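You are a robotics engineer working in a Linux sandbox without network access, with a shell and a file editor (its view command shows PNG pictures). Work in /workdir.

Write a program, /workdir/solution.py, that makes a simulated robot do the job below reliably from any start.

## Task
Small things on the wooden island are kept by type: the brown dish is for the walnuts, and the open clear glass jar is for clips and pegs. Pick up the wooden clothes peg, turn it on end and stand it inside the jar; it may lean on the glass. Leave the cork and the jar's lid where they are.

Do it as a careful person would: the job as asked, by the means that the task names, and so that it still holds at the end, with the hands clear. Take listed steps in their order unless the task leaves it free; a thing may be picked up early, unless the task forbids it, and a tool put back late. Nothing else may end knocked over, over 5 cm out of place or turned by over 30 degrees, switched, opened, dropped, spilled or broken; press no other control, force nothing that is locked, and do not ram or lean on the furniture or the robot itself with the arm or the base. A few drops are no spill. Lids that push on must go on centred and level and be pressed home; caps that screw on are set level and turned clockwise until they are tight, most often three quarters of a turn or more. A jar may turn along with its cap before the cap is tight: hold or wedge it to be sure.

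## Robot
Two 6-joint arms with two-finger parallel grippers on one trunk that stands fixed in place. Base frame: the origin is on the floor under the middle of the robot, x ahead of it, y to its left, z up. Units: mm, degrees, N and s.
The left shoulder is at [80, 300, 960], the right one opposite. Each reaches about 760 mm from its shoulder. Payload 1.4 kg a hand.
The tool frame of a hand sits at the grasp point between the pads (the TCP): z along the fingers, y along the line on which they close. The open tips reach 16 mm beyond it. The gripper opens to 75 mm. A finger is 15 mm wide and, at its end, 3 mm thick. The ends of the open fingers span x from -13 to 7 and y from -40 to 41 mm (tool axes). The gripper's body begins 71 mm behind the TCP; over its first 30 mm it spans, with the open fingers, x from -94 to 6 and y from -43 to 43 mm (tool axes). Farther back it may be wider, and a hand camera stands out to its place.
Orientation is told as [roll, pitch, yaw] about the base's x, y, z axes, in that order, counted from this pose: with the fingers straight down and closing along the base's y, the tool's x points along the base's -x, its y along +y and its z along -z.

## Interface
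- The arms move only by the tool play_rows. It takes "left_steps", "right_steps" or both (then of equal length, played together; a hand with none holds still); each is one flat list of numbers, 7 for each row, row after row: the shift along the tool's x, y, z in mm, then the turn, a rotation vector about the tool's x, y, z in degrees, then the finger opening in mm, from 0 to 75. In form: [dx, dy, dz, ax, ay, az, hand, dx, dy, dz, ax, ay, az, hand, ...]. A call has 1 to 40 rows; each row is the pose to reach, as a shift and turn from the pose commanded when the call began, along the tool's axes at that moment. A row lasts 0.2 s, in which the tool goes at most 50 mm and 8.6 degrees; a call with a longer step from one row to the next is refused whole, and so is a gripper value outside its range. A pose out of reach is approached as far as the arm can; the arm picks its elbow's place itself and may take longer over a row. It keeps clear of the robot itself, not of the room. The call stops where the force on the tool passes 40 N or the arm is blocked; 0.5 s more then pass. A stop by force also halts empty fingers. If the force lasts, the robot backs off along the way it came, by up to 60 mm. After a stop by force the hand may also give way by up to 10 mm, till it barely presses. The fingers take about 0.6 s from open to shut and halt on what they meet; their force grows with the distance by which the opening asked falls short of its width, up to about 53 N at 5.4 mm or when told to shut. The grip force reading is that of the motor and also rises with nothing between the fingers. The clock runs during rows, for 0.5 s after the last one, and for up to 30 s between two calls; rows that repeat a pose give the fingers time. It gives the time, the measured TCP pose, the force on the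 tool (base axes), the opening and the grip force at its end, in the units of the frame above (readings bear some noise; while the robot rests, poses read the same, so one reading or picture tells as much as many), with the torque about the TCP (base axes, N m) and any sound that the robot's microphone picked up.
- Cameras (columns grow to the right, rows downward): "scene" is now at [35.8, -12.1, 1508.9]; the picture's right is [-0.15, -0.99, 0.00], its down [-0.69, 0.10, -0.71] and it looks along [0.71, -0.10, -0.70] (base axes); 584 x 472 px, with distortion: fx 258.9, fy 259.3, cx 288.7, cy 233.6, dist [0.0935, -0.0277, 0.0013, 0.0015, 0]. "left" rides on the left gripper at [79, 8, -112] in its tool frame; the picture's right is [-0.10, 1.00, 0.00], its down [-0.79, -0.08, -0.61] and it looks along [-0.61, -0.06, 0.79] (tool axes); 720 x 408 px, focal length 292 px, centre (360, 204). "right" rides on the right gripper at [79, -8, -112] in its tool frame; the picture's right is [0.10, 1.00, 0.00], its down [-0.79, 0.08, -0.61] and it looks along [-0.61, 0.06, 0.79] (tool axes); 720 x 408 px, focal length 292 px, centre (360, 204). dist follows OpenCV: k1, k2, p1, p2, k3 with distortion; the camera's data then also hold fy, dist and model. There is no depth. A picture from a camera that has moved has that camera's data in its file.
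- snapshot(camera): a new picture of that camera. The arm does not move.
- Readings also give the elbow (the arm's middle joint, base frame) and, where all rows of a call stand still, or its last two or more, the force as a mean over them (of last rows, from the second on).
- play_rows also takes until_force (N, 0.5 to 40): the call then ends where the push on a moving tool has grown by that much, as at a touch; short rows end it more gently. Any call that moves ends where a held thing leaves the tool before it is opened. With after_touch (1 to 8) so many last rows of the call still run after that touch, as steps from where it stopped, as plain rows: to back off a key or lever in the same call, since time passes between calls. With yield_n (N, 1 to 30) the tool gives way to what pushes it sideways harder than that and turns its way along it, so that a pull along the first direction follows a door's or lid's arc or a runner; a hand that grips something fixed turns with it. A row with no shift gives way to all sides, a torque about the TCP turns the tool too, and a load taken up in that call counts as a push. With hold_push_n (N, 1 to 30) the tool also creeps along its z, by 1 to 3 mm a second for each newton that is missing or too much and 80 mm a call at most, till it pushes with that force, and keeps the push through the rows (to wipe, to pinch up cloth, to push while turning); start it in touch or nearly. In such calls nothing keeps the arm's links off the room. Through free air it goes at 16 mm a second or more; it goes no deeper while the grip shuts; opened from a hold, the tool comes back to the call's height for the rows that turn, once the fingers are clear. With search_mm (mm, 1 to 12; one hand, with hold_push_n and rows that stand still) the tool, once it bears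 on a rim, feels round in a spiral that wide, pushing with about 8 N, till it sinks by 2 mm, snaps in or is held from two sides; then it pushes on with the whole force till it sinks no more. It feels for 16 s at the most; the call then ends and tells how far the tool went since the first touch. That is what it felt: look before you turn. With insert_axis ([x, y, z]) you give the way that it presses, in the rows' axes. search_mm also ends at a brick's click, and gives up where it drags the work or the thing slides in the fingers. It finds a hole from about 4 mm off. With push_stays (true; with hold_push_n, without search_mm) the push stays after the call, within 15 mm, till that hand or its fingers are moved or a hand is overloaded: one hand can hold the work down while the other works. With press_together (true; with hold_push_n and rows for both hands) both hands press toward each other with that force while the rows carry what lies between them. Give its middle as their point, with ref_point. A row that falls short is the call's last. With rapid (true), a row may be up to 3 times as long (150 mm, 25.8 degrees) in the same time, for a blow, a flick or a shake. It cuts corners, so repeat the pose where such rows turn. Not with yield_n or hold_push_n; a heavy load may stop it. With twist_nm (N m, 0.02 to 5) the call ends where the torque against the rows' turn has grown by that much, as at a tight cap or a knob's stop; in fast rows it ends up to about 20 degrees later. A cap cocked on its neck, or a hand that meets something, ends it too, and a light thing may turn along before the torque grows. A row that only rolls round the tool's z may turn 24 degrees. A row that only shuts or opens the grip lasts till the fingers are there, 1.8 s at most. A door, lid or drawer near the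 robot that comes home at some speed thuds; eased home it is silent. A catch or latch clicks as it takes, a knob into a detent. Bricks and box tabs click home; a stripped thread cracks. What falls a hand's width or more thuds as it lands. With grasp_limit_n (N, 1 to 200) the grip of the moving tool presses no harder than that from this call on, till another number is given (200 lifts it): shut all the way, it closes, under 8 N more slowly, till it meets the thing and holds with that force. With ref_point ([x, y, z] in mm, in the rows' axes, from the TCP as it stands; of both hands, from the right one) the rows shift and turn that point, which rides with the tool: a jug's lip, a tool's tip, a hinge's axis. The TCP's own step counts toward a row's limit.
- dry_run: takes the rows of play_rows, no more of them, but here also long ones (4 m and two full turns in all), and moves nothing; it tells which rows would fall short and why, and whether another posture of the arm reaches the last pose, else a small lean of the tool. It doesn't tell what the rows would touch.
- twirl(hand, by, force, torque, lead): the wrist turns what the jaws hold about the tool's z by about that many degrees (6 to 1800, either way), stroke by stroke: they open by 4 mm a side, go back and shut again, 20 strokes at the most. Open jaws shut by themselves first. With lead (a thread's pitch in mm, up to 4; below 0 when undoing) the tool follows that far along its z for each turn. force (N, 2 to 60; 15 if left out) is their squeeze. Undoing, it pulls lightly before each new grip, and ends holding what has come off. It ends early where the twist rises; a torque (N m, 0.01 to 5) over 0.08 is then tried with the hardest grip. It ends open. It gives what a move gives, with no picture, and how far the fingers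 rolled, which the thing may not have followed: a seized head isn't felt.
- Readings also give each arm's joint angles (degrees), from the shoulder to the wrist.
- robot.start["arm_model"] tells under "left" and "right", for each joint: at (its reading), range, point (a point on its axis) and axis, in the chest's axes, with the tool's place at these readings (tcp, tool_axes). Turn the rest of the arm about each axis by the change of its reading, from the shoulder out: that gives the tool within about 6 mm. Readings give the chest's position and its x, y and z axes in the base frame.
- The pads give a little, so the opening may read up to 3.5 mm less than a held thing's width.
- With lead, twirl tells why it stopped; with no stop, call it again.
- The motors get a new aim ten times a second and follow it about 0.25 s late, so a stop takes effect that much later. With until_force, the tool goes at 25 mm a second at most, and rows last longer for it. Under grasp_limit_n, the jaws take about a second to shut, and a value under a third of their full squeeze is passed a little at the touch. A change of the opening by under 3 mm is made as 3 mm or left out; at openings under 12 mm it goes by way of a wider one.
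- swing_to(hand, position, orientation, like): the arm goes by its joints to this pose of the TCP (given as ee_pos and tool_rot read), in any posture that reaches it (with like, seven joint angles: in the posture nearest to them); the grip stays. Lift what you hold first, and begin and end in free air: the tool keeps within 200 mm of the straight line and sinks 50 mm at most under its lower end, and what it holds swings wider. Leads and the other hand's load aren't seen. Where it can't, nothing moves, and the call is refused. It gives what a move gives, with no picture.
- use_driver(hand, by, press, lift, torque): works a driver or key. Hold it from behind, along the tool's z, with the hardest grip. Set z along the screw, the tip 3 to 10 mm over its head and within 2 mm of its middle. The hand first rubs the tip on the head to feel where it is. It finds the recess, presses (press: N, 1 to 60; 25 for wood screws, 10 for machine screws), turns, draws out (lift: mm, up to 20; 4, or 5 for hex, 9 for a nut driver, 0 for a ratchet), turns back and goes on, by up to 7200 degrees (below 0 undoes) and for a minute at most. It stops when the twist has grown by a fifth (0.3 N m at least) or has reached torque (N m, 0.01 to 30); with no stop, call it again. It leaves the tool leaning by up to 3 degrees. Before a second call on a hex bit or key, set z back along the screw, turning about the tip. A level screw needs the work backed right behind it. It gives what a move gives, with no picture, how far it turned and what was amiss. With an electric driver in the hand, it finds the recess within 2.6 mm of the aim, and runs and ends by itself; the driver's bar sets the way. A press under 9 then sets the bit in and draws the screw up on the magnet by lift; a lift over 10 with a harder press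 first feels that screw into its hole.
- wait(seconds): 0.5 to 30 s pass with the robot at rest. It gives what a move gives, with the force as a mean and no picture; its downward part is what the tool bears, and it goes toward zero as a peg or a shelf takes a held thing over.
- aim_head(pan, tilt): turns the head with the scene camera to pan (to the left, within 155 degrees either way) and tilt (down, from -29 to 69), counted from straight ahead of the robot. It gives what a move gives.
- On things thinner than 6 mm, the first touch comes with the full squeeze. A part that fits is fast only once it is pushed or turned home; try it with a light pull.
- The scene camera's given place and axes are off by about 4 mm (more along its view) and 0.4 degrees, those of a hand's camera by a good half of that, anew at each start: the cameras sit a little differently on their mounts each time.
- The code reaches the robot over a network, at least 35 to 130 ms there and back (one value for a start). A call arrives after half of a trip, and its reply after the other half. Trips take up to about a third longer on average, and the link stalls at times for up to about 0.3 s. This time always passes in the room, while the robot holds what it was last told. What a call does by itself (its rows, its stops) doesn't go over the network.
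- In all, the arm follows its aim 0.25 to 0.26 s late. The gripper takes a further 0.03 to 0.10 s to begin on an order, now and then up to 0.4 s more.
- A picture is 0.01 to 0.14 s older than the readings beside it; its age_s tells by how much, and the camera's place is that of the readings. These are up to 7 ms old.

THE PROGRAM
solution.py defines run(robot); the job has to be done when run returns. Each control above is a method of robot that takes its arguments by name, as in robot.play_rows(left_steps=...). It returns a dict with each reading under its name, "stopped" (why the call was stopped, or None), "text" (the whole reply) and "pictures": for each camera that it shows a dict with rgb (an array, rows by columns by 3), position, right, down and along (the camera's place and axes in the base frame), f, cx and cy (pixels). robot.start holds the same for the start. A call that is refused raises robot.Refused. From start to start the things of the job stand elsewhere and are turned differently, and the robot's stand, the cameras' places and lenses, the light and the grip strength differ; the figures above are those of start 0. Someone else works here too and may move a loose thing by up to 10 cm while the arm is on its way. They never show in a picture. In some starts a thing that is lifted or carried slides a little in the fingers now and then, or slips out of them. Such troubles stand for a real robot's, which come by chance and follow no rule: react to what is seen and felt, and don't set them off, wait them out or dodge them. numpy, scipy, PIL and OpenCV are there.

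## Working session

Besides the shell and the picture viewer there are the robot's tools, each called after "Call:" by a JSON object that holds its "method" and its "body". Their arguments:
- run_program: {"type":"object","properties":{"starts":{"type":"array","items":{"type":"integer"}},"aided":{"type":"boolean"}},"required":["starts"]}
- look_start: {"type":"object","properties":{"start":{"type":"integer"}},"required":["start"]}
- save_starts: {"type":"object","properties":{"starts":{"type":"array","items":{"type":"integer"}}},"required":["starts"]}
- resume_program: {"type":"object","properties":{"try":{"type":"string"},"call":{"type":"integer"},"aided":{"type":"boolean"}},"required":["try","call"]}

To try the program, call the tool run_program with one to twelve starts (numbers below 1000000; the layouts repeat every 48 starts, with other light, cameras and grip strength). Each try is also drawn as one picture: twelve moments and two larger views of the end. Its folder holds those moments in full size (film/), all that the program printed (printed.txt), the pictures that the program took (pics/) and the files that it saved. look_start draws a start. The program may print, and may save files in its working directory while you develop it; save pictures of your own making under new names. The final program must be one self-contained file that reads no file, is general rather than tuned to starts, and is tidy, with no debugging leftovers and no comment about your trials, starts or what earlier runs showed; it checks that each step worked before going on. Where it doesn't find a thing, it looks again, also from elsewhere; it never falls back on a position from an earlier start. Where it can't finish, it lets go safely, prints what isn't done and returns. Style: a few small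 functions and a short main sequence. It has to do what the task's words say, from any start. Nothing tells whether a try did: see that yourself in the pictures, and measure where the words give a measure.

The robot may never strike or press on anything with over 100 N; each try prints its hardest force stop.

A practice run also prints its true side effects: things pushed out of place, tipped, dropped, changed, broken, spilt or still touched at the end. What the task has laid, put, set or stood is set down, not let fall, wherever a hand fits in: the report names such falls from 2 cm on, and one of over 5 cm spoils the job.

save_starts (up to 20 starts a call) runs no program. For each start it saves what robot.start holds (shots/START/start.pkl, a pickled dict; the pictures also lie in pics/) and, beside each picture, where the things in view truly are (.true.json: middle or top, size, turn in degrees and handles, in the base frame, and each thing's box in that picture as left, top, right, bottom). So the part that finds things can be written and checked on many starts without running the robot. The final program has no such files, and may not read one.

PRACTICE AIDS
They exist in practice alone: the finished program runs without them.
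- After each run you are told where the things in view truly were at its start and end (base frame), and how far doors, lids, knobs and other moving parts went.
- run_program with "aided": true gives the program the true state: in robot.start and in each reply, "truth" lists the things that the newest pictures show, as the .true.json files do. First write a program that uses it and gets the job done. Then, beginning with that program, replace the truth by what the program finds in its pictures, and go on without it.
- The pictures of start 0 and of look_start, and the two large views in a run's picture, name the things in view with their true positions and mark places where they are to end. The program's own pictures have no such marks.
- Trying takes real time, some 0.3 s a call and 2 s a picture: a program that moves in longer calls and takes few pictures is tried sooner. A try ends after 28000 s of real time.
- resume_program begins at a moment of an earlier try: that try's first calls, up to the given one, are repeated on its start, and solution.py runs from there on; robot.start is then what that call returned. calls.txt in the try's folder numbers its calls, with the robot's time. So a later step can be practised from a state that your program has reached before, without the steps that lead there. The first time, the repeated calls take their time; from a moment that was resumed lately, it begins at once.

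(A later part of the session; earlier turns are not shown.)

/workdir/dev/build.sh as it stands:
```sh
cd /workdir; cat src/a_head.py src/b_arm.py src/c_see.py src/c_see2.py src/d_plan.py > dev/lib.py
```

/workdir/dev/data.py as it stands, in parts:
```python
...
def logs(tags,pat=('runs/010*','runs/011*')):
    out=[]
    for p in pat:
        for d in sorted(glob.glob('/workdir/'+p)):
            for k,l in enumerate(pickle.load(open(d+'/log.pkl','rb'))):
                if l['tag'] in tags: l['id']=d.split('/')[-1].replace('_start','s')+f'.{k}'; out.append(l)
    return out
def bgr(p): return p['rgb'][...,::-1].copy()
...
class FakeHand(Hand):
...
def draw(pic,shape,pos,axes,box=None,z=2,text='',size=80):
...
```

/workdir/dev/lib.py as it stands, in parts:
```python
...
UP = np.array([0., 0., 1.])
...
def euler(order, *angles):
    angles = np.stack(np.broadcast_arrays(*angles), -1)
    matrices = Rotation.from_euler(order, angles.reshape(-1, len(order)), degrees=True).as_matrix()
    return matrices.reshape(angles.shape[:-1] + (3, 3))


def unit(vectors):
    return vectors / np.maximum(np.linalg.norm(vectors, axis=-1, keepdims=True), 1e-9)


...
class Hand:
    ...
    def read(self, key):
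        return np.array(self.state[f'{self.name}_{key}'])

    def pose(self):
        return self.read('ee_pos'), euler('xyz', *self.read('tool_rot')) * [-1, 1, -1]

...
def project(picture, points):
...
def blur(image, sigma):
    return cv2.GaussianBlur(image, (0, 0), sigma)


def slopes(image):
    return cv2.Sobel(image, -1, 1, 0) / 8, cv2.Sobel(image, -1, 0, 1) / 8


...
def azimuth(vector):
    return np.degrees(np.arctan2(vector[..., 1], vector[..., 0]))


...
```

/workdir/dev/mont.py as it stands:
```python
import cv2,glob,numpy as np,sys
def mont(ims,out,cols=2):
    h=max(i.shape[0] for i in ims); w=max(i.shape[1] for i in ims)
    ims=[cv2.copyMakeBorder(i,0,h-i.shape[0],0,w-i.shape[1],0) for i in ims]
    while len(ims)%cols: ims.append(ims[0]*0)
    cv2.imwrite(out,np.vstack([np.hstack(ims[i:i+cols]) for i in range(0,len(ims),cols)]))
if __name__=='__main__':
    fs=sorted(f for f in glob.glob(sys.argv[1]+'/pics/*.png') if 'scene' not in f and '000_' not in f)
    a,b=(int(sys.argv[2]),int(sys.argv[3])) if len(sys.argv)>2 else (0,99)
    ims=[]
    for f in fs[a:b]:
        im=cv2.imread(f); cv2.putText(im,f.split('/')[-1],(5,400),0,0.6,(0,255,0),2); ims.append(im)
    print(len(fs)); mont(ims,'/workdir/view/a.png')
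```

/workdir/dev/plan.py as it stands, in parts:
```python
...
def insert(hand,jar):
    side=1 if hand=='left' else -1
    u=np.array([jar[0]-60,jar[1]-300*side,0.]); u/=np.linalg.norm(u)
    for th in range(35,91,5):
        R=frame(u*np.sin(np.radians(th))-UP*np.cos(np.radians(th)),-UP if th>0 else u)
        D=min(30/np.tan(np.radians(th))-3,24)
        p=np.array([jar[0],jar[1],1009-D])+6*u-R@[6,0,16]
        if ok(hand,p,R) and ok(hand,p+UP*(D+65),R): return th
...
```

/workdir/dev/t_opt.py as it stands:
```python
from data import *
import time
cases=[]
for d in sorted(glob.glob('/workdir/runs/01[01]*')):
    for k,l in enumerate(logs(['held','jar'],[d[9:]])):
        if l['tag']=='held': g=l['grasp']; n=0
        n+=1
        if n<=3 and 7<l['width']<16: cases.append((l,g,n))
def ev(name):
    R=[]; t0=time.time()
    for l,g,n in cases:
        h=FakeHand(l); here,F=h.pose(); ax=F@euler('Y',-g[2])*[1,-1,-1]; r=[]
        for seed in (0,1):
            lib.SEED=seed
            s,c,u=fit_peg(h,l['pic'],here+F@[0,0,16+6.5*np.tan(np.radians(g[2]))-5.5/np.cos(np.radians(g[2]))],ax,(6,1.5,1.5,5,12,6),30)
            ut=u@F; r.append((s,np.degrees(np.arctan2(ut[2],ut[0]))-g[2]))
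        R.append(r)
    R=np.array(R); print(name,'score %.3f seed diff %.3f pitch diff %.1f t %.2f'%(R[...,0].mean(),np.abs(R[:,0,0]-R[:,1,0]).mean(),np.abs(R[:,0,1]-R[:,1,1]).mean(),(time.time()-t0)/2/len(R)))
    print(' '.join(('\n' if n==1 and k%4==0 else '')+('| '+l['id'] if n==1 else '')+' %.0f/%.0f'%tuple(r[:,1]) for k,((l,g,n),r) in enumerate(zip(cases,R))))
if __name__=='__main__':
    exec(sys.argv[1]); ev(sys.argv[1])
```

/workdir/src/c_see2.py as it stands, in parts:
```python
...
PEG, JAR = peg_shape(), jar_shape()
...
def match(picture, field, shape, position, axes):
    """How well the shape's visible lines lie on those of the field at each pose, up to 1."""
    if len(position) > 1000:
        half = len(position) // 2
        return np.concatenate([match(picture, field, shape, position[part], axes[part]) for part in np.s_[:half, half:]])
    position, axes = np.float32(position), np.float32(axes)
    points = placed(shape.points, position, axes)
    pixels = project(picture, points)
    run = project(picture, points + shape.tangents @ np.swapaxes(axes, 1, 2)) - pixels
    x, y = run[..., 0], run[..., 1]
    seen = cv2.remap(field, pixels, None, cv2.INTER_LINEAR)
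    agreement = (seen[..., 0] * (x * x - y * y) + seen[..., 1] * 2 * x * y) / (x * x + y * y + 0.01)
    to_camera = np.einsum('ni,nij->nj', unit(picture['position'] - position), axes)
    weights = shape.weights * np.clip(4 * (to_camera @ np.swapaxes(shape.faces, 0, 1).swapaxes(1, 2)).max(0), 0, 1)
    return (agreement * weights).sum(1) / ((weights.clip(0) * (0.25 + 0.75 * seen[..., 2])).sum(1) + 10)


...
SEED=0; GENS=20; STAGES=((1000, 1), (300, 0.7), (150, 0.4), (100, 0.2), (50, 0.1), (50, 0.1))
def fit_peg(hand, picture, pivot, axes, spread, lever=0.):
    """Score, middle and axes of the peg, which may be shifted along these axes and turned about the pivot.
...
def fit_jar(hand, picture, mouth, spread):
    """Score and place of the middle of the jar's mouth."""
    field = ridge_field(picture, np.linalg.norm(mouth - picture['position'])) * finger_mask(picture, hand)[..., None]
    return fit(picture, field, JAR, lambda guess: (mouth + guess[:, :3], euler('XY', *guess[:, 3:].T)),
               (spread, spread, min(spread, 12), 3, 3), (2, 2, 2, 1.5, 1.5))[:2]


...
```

View /workdir/view/a.png

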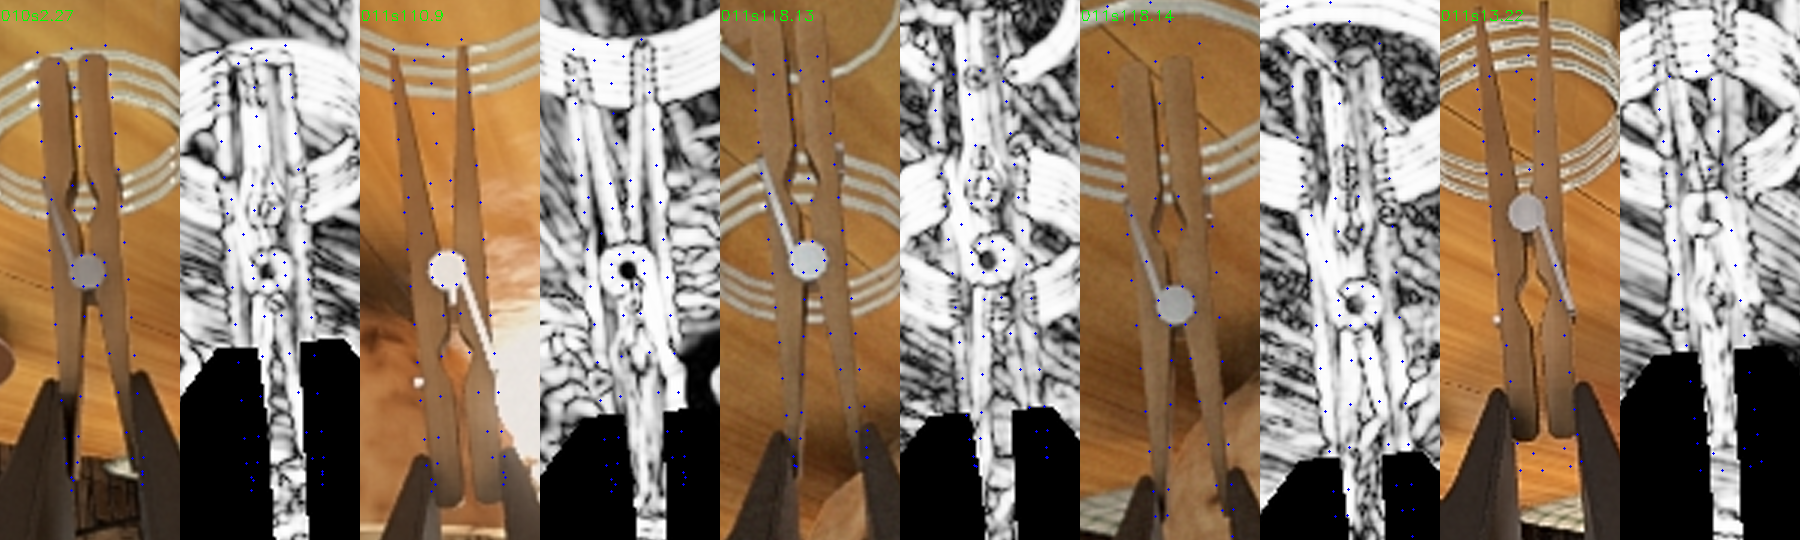

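```bash
cd /workdir; cat > dev/t_opt3.py <<'EOF'
from t_opt import *
def variant(s1,s2,k,eps,pw=1):
    def edge_field(picture):
        x, y = slopes(blur(np.log(picture['rgb'].astype(np.float32) + 20), s1))
        xx, xy, yy = (blur(product.mean(2), s2) for product in (x * x, x * y, y * y))
        e=xx+yy+eps**2
        strength = cv2.dilate(e,cv2.getStructuringElement(cv2.MORPH_ELLIPSE,(k,k)))**pw*e**(1-pw)
        return np.dstack([yy - xx, -2 * xy, strength]) / strength[..., None]
    lib.edge_field=edge_field
def ev2(name):
    R=[]
    for l,g,n in cases:
        h=FakeHand(l); here,F=h.pose(); ax=F@euler('Y',-g[2])*[1,-1,-1]
        s,c,u=fit_peg(h,l['pic'],here+F@[0,0,16+6.5*np.tan(np.radians(g[2]))-5.5/np.cos(np.radians(g[2]))],ax,(6,1.5,1.5,5,12,6),30)
        ut=u@F; R.append((s,np.degrees(np.arctan2(ut[2],ut[0]))-g[2],n))
    R=np.array(R); G=np.cumsum(R[:,2]==1); dev=np.array([r[1]-np.median(R[G==g,1]) for r,g in zip(R,G)])
    print(name,'score %.2f min %.2f dev rms %.1f max %.0f median pitch %.1f'%(R[:,0].mean(),R[:,0].min(),dev.std(),np.abs(dev).max(),np.median(R[:,1])),' '.join(('|' if r[2]==1 else '')+'%.0f'%r[1] for r in R),flush=True)
if __name__=='__main__':
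  for v in eval(sys.argv[1]): variant(*v); ev2(v)
EOF
(python dev/t_opt3.py "[(.8,.7,5,.012),(.6,.5,5,.012),(.6,.5,5,.012,.5)]" > /tmp/a.txt & python dev/t_opt3.py "[(.6,.5,3,.012),(.6,.5,7,.012,.5),(.6,.5,5,.02,.5)]" > /tmp/b.txt; wait); cat /tmp/a.txt /tmp/b.txt
```

```text
(0.8, 0.7, 5, 0.012) score 0.40 min 0.27 dev rms 4.8 max 20 median pitch 5.1 |2 |5 7 5 |8 14 10 |4 13 10 |4 8 4 |1 20 2 |10 10 8 |5 9 5 |5 -1 -2 |-1 15 5 |1 10 7 |4 5 5 |9 9 29 |4 3 2 |2 3 2
(0.6, 0.5, 5, 0.012) score 0.36 min 0.26 dev rms 5.4 max 21 median pitch 5.1 |1 |9 7 5 |7 13 10 |3 13 10 |5 8 5 |2 21 2 |11 20 8 |4 9 5 |11 -1 -2 |4 16 6 |1 10 6 |4 5 5 |8 7 29 |4 3 -2 |1 3 3
(0.6, 0.5, 5, 0.012, 0.5) score 0.44 min 0.32 dev rms 4.9 max 22 median pitch 4.9 |2 |5 7 6 |7 14 11 |4 14 10 |5 8 6 |2 21 2 |11 19 8 |5 5 5 |-4 -1 -2 |-0 1 5 |1 3 6 |4 5 5 |29 7 29 |4 3 -2 |1 3 1
(0.6, 0.5, 3, 0.012) score 0.41 min 0.30 dev rms 5.3 max 25 median pitch 5.0 |2 |5 8 6 |8 15 10 |4 14 10 |5 8 5 |1 20 3 |7 10 9 |5 4 5 |11 -2 -1 |-0 1 5 |6 4 6 |4 5 5 |28 4 28 |5 3 8 |1 3 2
(0.6, 0.5, 7, 0.012, 0.5) score 0.42 min 0.30 dev rms 4.8 max 18 median pitch 4.8 |2 |5 8 5 |11 14 10 |4 13 10 |5 9 5 |1 20 3 |7 19 8 |4 4 5 |-4 -1 -2 |0 16 5 |1 10 6 |4 5 5 |29 7 11 |5 3 -2 |1 3 2
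(0.6, 0.5, 5, 0.02, 0.5) score 0.43 min 0.31 dev rms 5.3 max 21 median pitch 5.2 |2 |5 8 6 |9 15 10 |4 14 10 |5 8 5 |1 21 3 |7 18 8 |4 9 5 |-4 -2 -2 |-0 15 5 |1 10 6 |4 5 5 |29 8 29 |4 9 -1 |1 4 1
```

```bash
cd /workdir; cat > dev/t_opt4.py <<'EOF'
from t_opt import *
ims=[]
for l,g,n in cases:
    if l['id'].split('.')[0] not in ('011s118','011s13','010s2','011s7'): continue
    im=cv2.resize(bgr(l['pic'])[10:200,335:385],None,fx=3,fy=3,interpolation=cv2.INTER_CUBIC); cv2.putText(im,l['id'],(0,560),0,.5,(0,255,0)); ims.append(im)
mont(ims,'/workdir/view/a.png',12)
EOF
python dev/t_opt4.py
```

```text
(no output)
```

View /workdir/view/a.png

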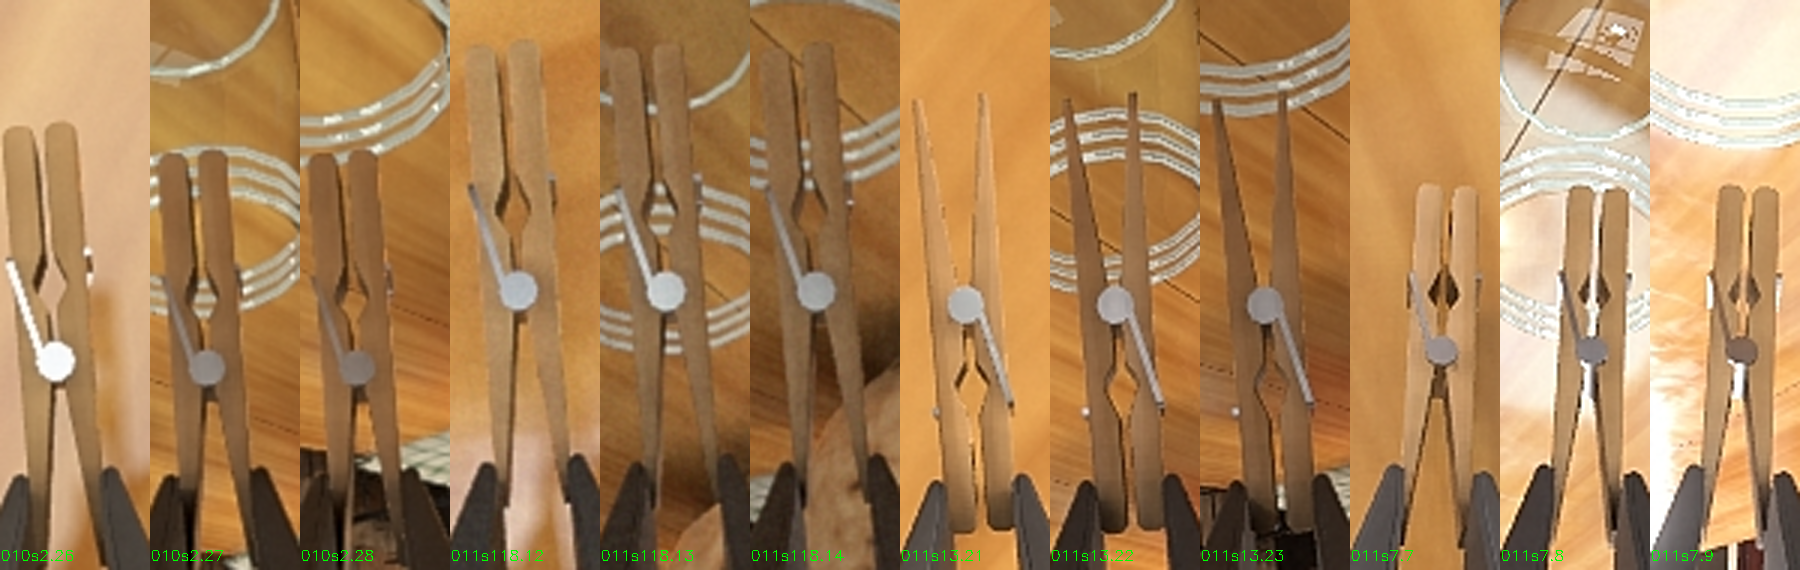

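```bash
cd /workdir; python - <<'EOF'
s=open('src/c_see2.py').read()
s=s.replace("    return (agreement * weights).sum(1)","    agreement = np.maximum(agreement, np.where(shape.weights < 0, 0, LOWEST))\n    return (agreement * weights).sum(1)").replace("SEED=0;","LOWEST=-1; SEED=0;")
open('src/c_see2.py','w').write(s)
s=open('dev/t_opt3.py').read()
s=s.replace("def variant(s1,s2,k,eps,pw=1):","def variant(low,s1,s2,k,eps,pw=1):\n    lib.LOWEST=low")
open('dev/t_opt3.py','w').write(s)
EOF
sh dev/build.sh
(python dev/t_opt3.py "[(-1,.8,.7,1,.012),(0,.8,.7,1,.012),(0,.6,.5,1,.012)]" > /tmp/a.txt & python dev/t_opt3.py "[(-1,.6,.5,5,.012,.5),(0,.6,.5,5,.012,.5),(0,.6,.5,3,.012,1)]" > /tmp/b.txt; wait); cat /tmp/a.txt /tmp/b.txt
```

```text
(-1, 0.8, 0.7, 1, 0.012) score 0.58 min 0.43 dev rms 4.8 max 17 median pitch 4.7 |2 |5 6 6 |9 13 12 |3 13 10 |7 9 -8 |2 19 2 |8 26 9 |4 10 5 |-5 -2 4 |0 6 1 |1 2 7 |6 4 3 |28 29 29 |4 2 1 |0 3 3
(0, 0.8, 0.7, 1, 0.012) score 0.58 min 0.46 dev rms 4.3 max 15 median pitch 4.2 |2 |4 6 6 |9 14 12 |4 13 7 |7 8 -7 |-0 18 2 |8 7 9 |4 10 5 |-0 -2 4 |0 -12 2 |1 2 7 |7 4 4 |29 28 28 |4 -2 1 |0 3 3
(0, 0.6, 0.5, 1, 0.012) score 0.59 min 0.47 dev rms 5.1 max 17 median pitch 4.6 |2 |5 6 6 |9 13 12 |3 13 10 |8 9 -8 |1 18 1 |7 8 9 |5 5 5 |-1 -13 4 |0 -10 1 |1 2 6 |6 4 5 |29 19 29 |4 -3 -7 |1 8 3
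(-1, 0.6, 0.5, 5, 0.012, 0.5) score 0.43 min 0.32 dev rms 4.3 max 18 median pitch 5.1 |2 |5 5 6 |9 12 12 |4 12 20 |4 9 6 |1 20 2 |11 19 8 |4 4 5 |10 -2 -1 |0 15 6 |1 12 6 |5 5 5 |29 29 29 |4 3 3 |1 3 1
(0, 0.6, 0.5, 5, 0.012, 0.5) score 0.44 min 0.33 dev rms 5.3 max 17 median pitch 4.9 |2 |5 5 6 |9 12 12 |3 21 20 |5 9 6 |-0 18 3 |11 18 8 |4 4 5 |-1 -1 -3 |-0 16 6 |1 12 17 |4 5 5 |29 10 12 |4 3 -2 |1 2 1
(0, 0.6, 0.5, 3, 0.012, 1) score 0.40 min 0.31 dev rms 4.9 max 18 median pitch 5.2 |2 |5 6 6 |7 13 10 |3 21 20 |5 9 5 |2 20 2 |8 18 8 |5 5 4 |10 -1 -3 |0 11 5 |1 12 16 |5 5 5 |29 29 28 |4 3 3 |1 2 2
```

```bash
cd /workdir; python - <<'EOF'
s=open('src/c_see2.py').read()
s=s.replace("np.where(shape.weights < 0, 0, LOWEST))","np.where(shape.weights < 0, 0, -1))").replace("LOWEST=-1; ","")
open('src/c_see2.py','w').write(s)
EOF
sh dev/build.sh
cat > dev/t_in.py <<'EOF'
from data import *
L=logs(['viewjar'])[::2] if sys.argv[1]=='neg' else []
if sys.argv[1]=='pos':
  for d in sorted(glob.glob('/workdir/runs/01[01]*')):
    J=logs(['jar'],[d[9:]])
    if len(J)>=7 and 'start7' != d[-6:]: L+=[J[-1],J[-2]]
ims=[]
for l in L:
    h=FakeHand(l); pic=l['pic']; g=np.r_[l['truth']['goal']['top'][:2],1009]
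    sj,m=fit_jar(h,pic,g,20); keep={}; f0=lib.fit
    def spy(*a): keep['r']=f0(*a); return keep['r']
    lib.fit=spy
    s,c,u=fit_peg(h,pic,m-49*UP,euler('Y',-90),(3,9,9,14,14,60)); lib.fit=f0
    grey=blur(np.log(pic['rgb'].astype(np.float32)+10)@np.float32([.5,.35,.15]),0.7)
    dark=cv2.morphologyEx(grey,cv2.MORPH_BLACKHAT,cv2.getStructuringElement(cv2.MORPH_ELLIPSE,(21,21)))
    side=unit(np.cross(u,c-pic['position']))
    P=c+np.linspace(-30,30,13)[:,None,None]*u+np.array([-5,-2.5,0,2.5,5,-14,14])[:,None]*side
    v=cv2.remap(grey,project(pic,P),None,cv2.INTER_LINEAR); d=np.median(v[:,5:].min(1)-v[:,:5].mean(1))
    t=l['truth']['clothes peg']; print(l['id'],'jar %.2f peg %.2f dark %.2f'%(sj,s,d),(c-m).round(),'tilt %.0f'%np.degrees(np.arcsin(u[2])),t['tilt'])
    dd=np.linalg.norm(pic['position']-g); ims.append((s,draw(pic,PEG,*keep['r'][1:],z=dd/190,size=int(80*190/dd),text=l['id']+' %.2f'%s)))
ims.sort(key=lambda a:a[0]*(1 if sys.argv[1]=='pos' else -1)); mont([i[1] for i in ims[:10]],f'/workdir/view/{sys.argv[1]}.png',10)
EOF
(python dev/t_in.py pos > /tmp/a.txt & python dev/t_in.py neg > /tmp/b.txt; wait); cat /tmp/a.txt; echo; cut -c1-42 /tmp/b.txt; python -c "
import sys; sys.path.insert(0,'dev')
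from mont import *
mont([cv2.imread('view/pos.png'),cv2.imread('view/neg.png')],'view/a.png',1)"
```

```text
010s0.36 jar 0.58 peg 0.53 dark 0.10 [-18.  -7. -48.] tilt 86 68
010s0.35 jar 0.56 peg 0.54 dark 0.00 [ -8.  -3. -51.] tilt 79 68
010s11.25 jar 0.35 peg 0.49 dark 0.18 [  7.   4. -49.] tilt 62 90
010s11.24 jar 0.51 peg 0.63 dark 0.16 [  4.  -2. -48.] tilt 86 87
010s2.33 jar 0.62 peg 0.48 dark 0.22 [ -5.   6. -47.] tilt 68 90
010s2.32 jar 0.65 peg 0.50 dark 0.19 [ -5.   7. -45.] tilt 68 90
011s110.14 jar 0.59 peg 0.46 dark 0.15 [ -7.   3. -50.] tilt 76 68
011s110.13 jar 0.47 peg 0.52 dark 0.06 [ -8.   3. -48.] tilt 75 68
011s118.19 jar 0.64 peg 0.39 dark 0.00 [ -9.   7. -54.] tilt 83 62
011s118.18 jar 0.68 peg 0.44 dark 0.05 [ -4.   3. -53.] tilt 79 62
011s13.28 jar 0.66 peg 0.45 dark 0.13 [ -8.   2. -50.] tilt 73 72
011s13.27 jar 0.63 peg 0.50 dark 0.06 [ -2.  -3. -49.] tilt 67 72
011s17.21 jar 0.50 peg 0.54 dark 0.20 [ -7.  -3. -51.] tilt 75 71
011s17.20 jar 0.57 peg 0.58 dark 0.11 [ -5.  -1. -51.] tilt 76 71
011s25.21 jar 0.57 peg 0.44 dark 0.10 [-16.   6. -49.] tilt 79 90
011s25.20 jar 0.55 peg 0.36 dark 0.00 [ -8. -15. -47.] tilt 86 90
011s28.33 jar 0.61 peg 0.45 dark 0.15 [ -1.  -2. -48.] tilt 66 68
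011s28.32 jar 0.61 peg 0.52 dark 0.11 [ -8.  -5. -52.] tilt 81 68
011s49.14 jar 0.62 peg 0.52 dark 0.15 [-14.  -6. -51.] tilt 85 74
011s49.13 jar 0.56 peg 0.52 dark 0.15 [ -2.  -0. -50.] tilt 69 74
011s53.21 jar 0.56 peg 0.49 dark 0.18 [ -6.   0. -51.] tilt 72 72
011s53.20 jar 0.59 peg 0.52 dark 0.14 [-12.  -4. -56.] tilt 86 72
011s74.14 jar 0.66 peg 0.43 dark -0.11 [-26.  -9. -49.] tilt 88 90
011s74.13 jar 0.67 peg 0.46 dark -0.11 [-24. -14. -49.] tilt 79 90
011s77.26 jar 0.56 peg 0.51 dark 0.14 [-18.  -7. -50.] tilt 86 90
011s77.25 jar 0.49 peg 0.52 dark 0.13 [ -9.  -4. -53.] tilt 83 90

010s0.1 jar 0.62 peg 0.41 dark 0.09 [-18. 
010s0.16 jar 0.57 peg 0.41 dark -0.05 [  7
010s11.1 jar 0.38 peg 0.42 dark 0.08 [  9.
010s11.12 jar 0.37 peg 0.43 dark 0.08 [ -1
010s2.8 jar 0.64 peg 0.36 dark 0.06 [-20. 
010s2.20 jar 0.55 peg 0.41 dark 0.12 [-16.
011s118.1 jar 0.61 peg 0.38 dark 0.09 [  2
011s13.1 jar 0.62 peg 0.38 dark 0.08 [  6.
011s13.15 jar 0.61 peg 0.37 dark 0.06 [  4
011s17.8 jar 0.53 peg 0.42 dark 0.14 [-22.
011s25.8 jar 0.36 peg 0.37 dark 0.09 [  1.
011s28.6 jar 0.62 peg 0.39 dark 0.08 [  3.
011s28.20 jar 0.66 peg 0.38 dark 0.03 [  2
011s53.1 jar 0.61 peg 0.38 dark 0.04 [ 11.
011s58.1 jar 0.62 peg 0.40 dark 0.03 [-16.
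011s58.13 jar 0.60 peg 0.40 dark 0.05 [-17
011s58.27 jar 0.60 peg 0.40 dark 0.06 [-14
011s7.1 jar 0.48 peg 0.39 dark 0.16 [-17. 
011s77.1 jar 0.59 peg 0.44 dark 0.11 [-19.
011s77.13 jar 0.56 peg 0.44 dark 0.09 [-20
```

View /workdir/view/a.png

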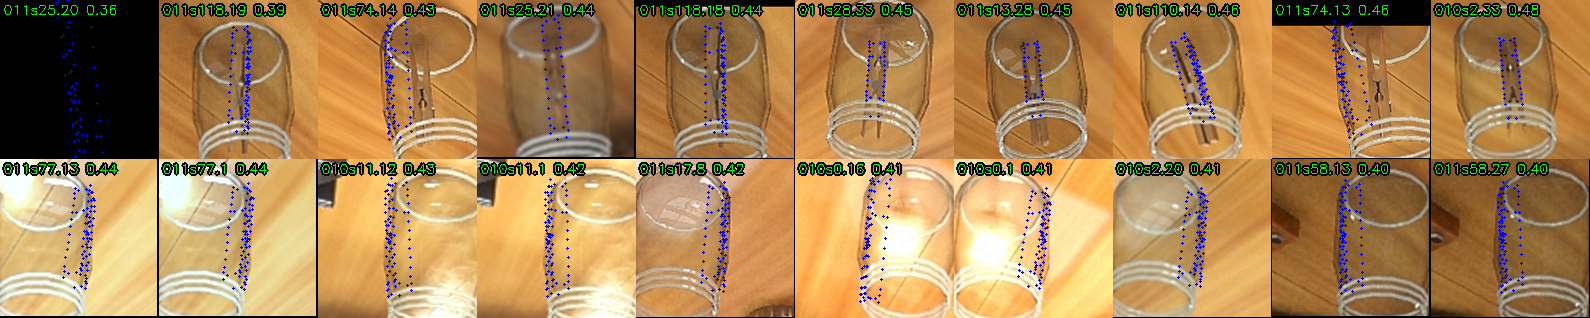

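```bash
cd /workdir; cat > dev/t_in2.py <<'EOF'
from data import *
neg=sys.argv[1]=='neg'
L=logs(['viewjar']) if neg else []
if not neg:
  for d in sorted(glob.glob('/workdir/runs/01[01]*')):
    J=logs(['jar'],[d[9:]])
    if len(J)>=7 and 'start7' != d[-6:]: L+=[J[-1]]
ims=[];R=[]
for l in L:
    h=FakeHand(l); pic=l['pic']; g=np.r_[l['truth']['goal']['top'][:2],1009]
    sj,m=fit_jar(h,pic,g,20); az=azimuth(m-pic['position'])
    s,c,u=fit_peg(h,pic,m-49*UP,euler('ZY',az,-90),(2,3,8,5,18,25))
    side=euler('Z',az)[:,1]
    A,B=np.meshgrid(np.arange(-45,45.),np.arange(25,-115,-1.))
    uv=project(pic,m+A[...,None]*side+B[...,None]*UP)
    im=cv2.remap(bgr(pic),uv,None,cv2.INTER_CUBIC); ims.append(cv2.resize(im,None,fx=1.3,fy=1.3))
    G=np.log(im.astype(np.float32)+20); gx=np.sqrt((slopes(blur(G,0.7))[0]**2).mean(2))
    best=0
    for top,bot in product(range(-20,21,2),repeat=2):
        rows=np.arange(45,105); cols=45+np.linspace(top,bot,len(rows))
        v=np.array([ndimage.map_coordinates(gx,[rows,cols+o],order=1) for o in range(-7,8)])
        best=max(best,np.sort(np.median(v,axis=1))[:-4].mean())
    R.append((s,best*10))
print(np.array(R).T); mont(ims[::3 if neg else 1][:14],f'/workdir/view/{sys.argv[1]}.png',14)
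EOF
(python dev/t_in2.py pos > /tmp/a.txt & python dev/t_in2.py neg > /tmp/b.txt; wait); cat /tmp/a.txt; echo; cat /tmp/b.txt; python -c "
import sys; sys.path.insert(0,'dev')
from mont import *
mont([cv2.imread('view/pos.png'),cv2.imread('view/neg.png')],'view/a.png',1)"
```

```text
[[0.53 0.49 0.48 0.45 0.37 0.45 0.54 0.44 0.45 0.51 0.48 0.39 0.51]
 [0.58 0.7  0.39 0.69 0.38 0.5  0.69 0.25 0.33 0.49 0.46 0.46 0.38]]

[[0.23 0.26 0.25 0.26 0.15 0.1  0.12 0.23 0.24 0.23 0.24 0.14 0.2  0.21 0.29 0.31 0.29 0.23 0.2  0.11 0.18 0.24 0.24 0.23 0.3  0.26 0.23 0.2  0.25 0.25 0.27 0.26 0.25
  0.23 0.25 0.27 0.25 0.25 0.24]
 [0.22 0.25 0.27 0.24 0.14 0.14 0.14 0.17 0.17 0.16 0.15 0.12 0.13 0.13 0.19 0.19 0.19 0.14 0.14 0.11 0.22 0.14 0.21 0.14 0.18 0.28 0.18 0.15 0.27 0.29 0.26 0.27 0.28
  0.28 0.17 0.2  0.19 0.17 0.18]]
```

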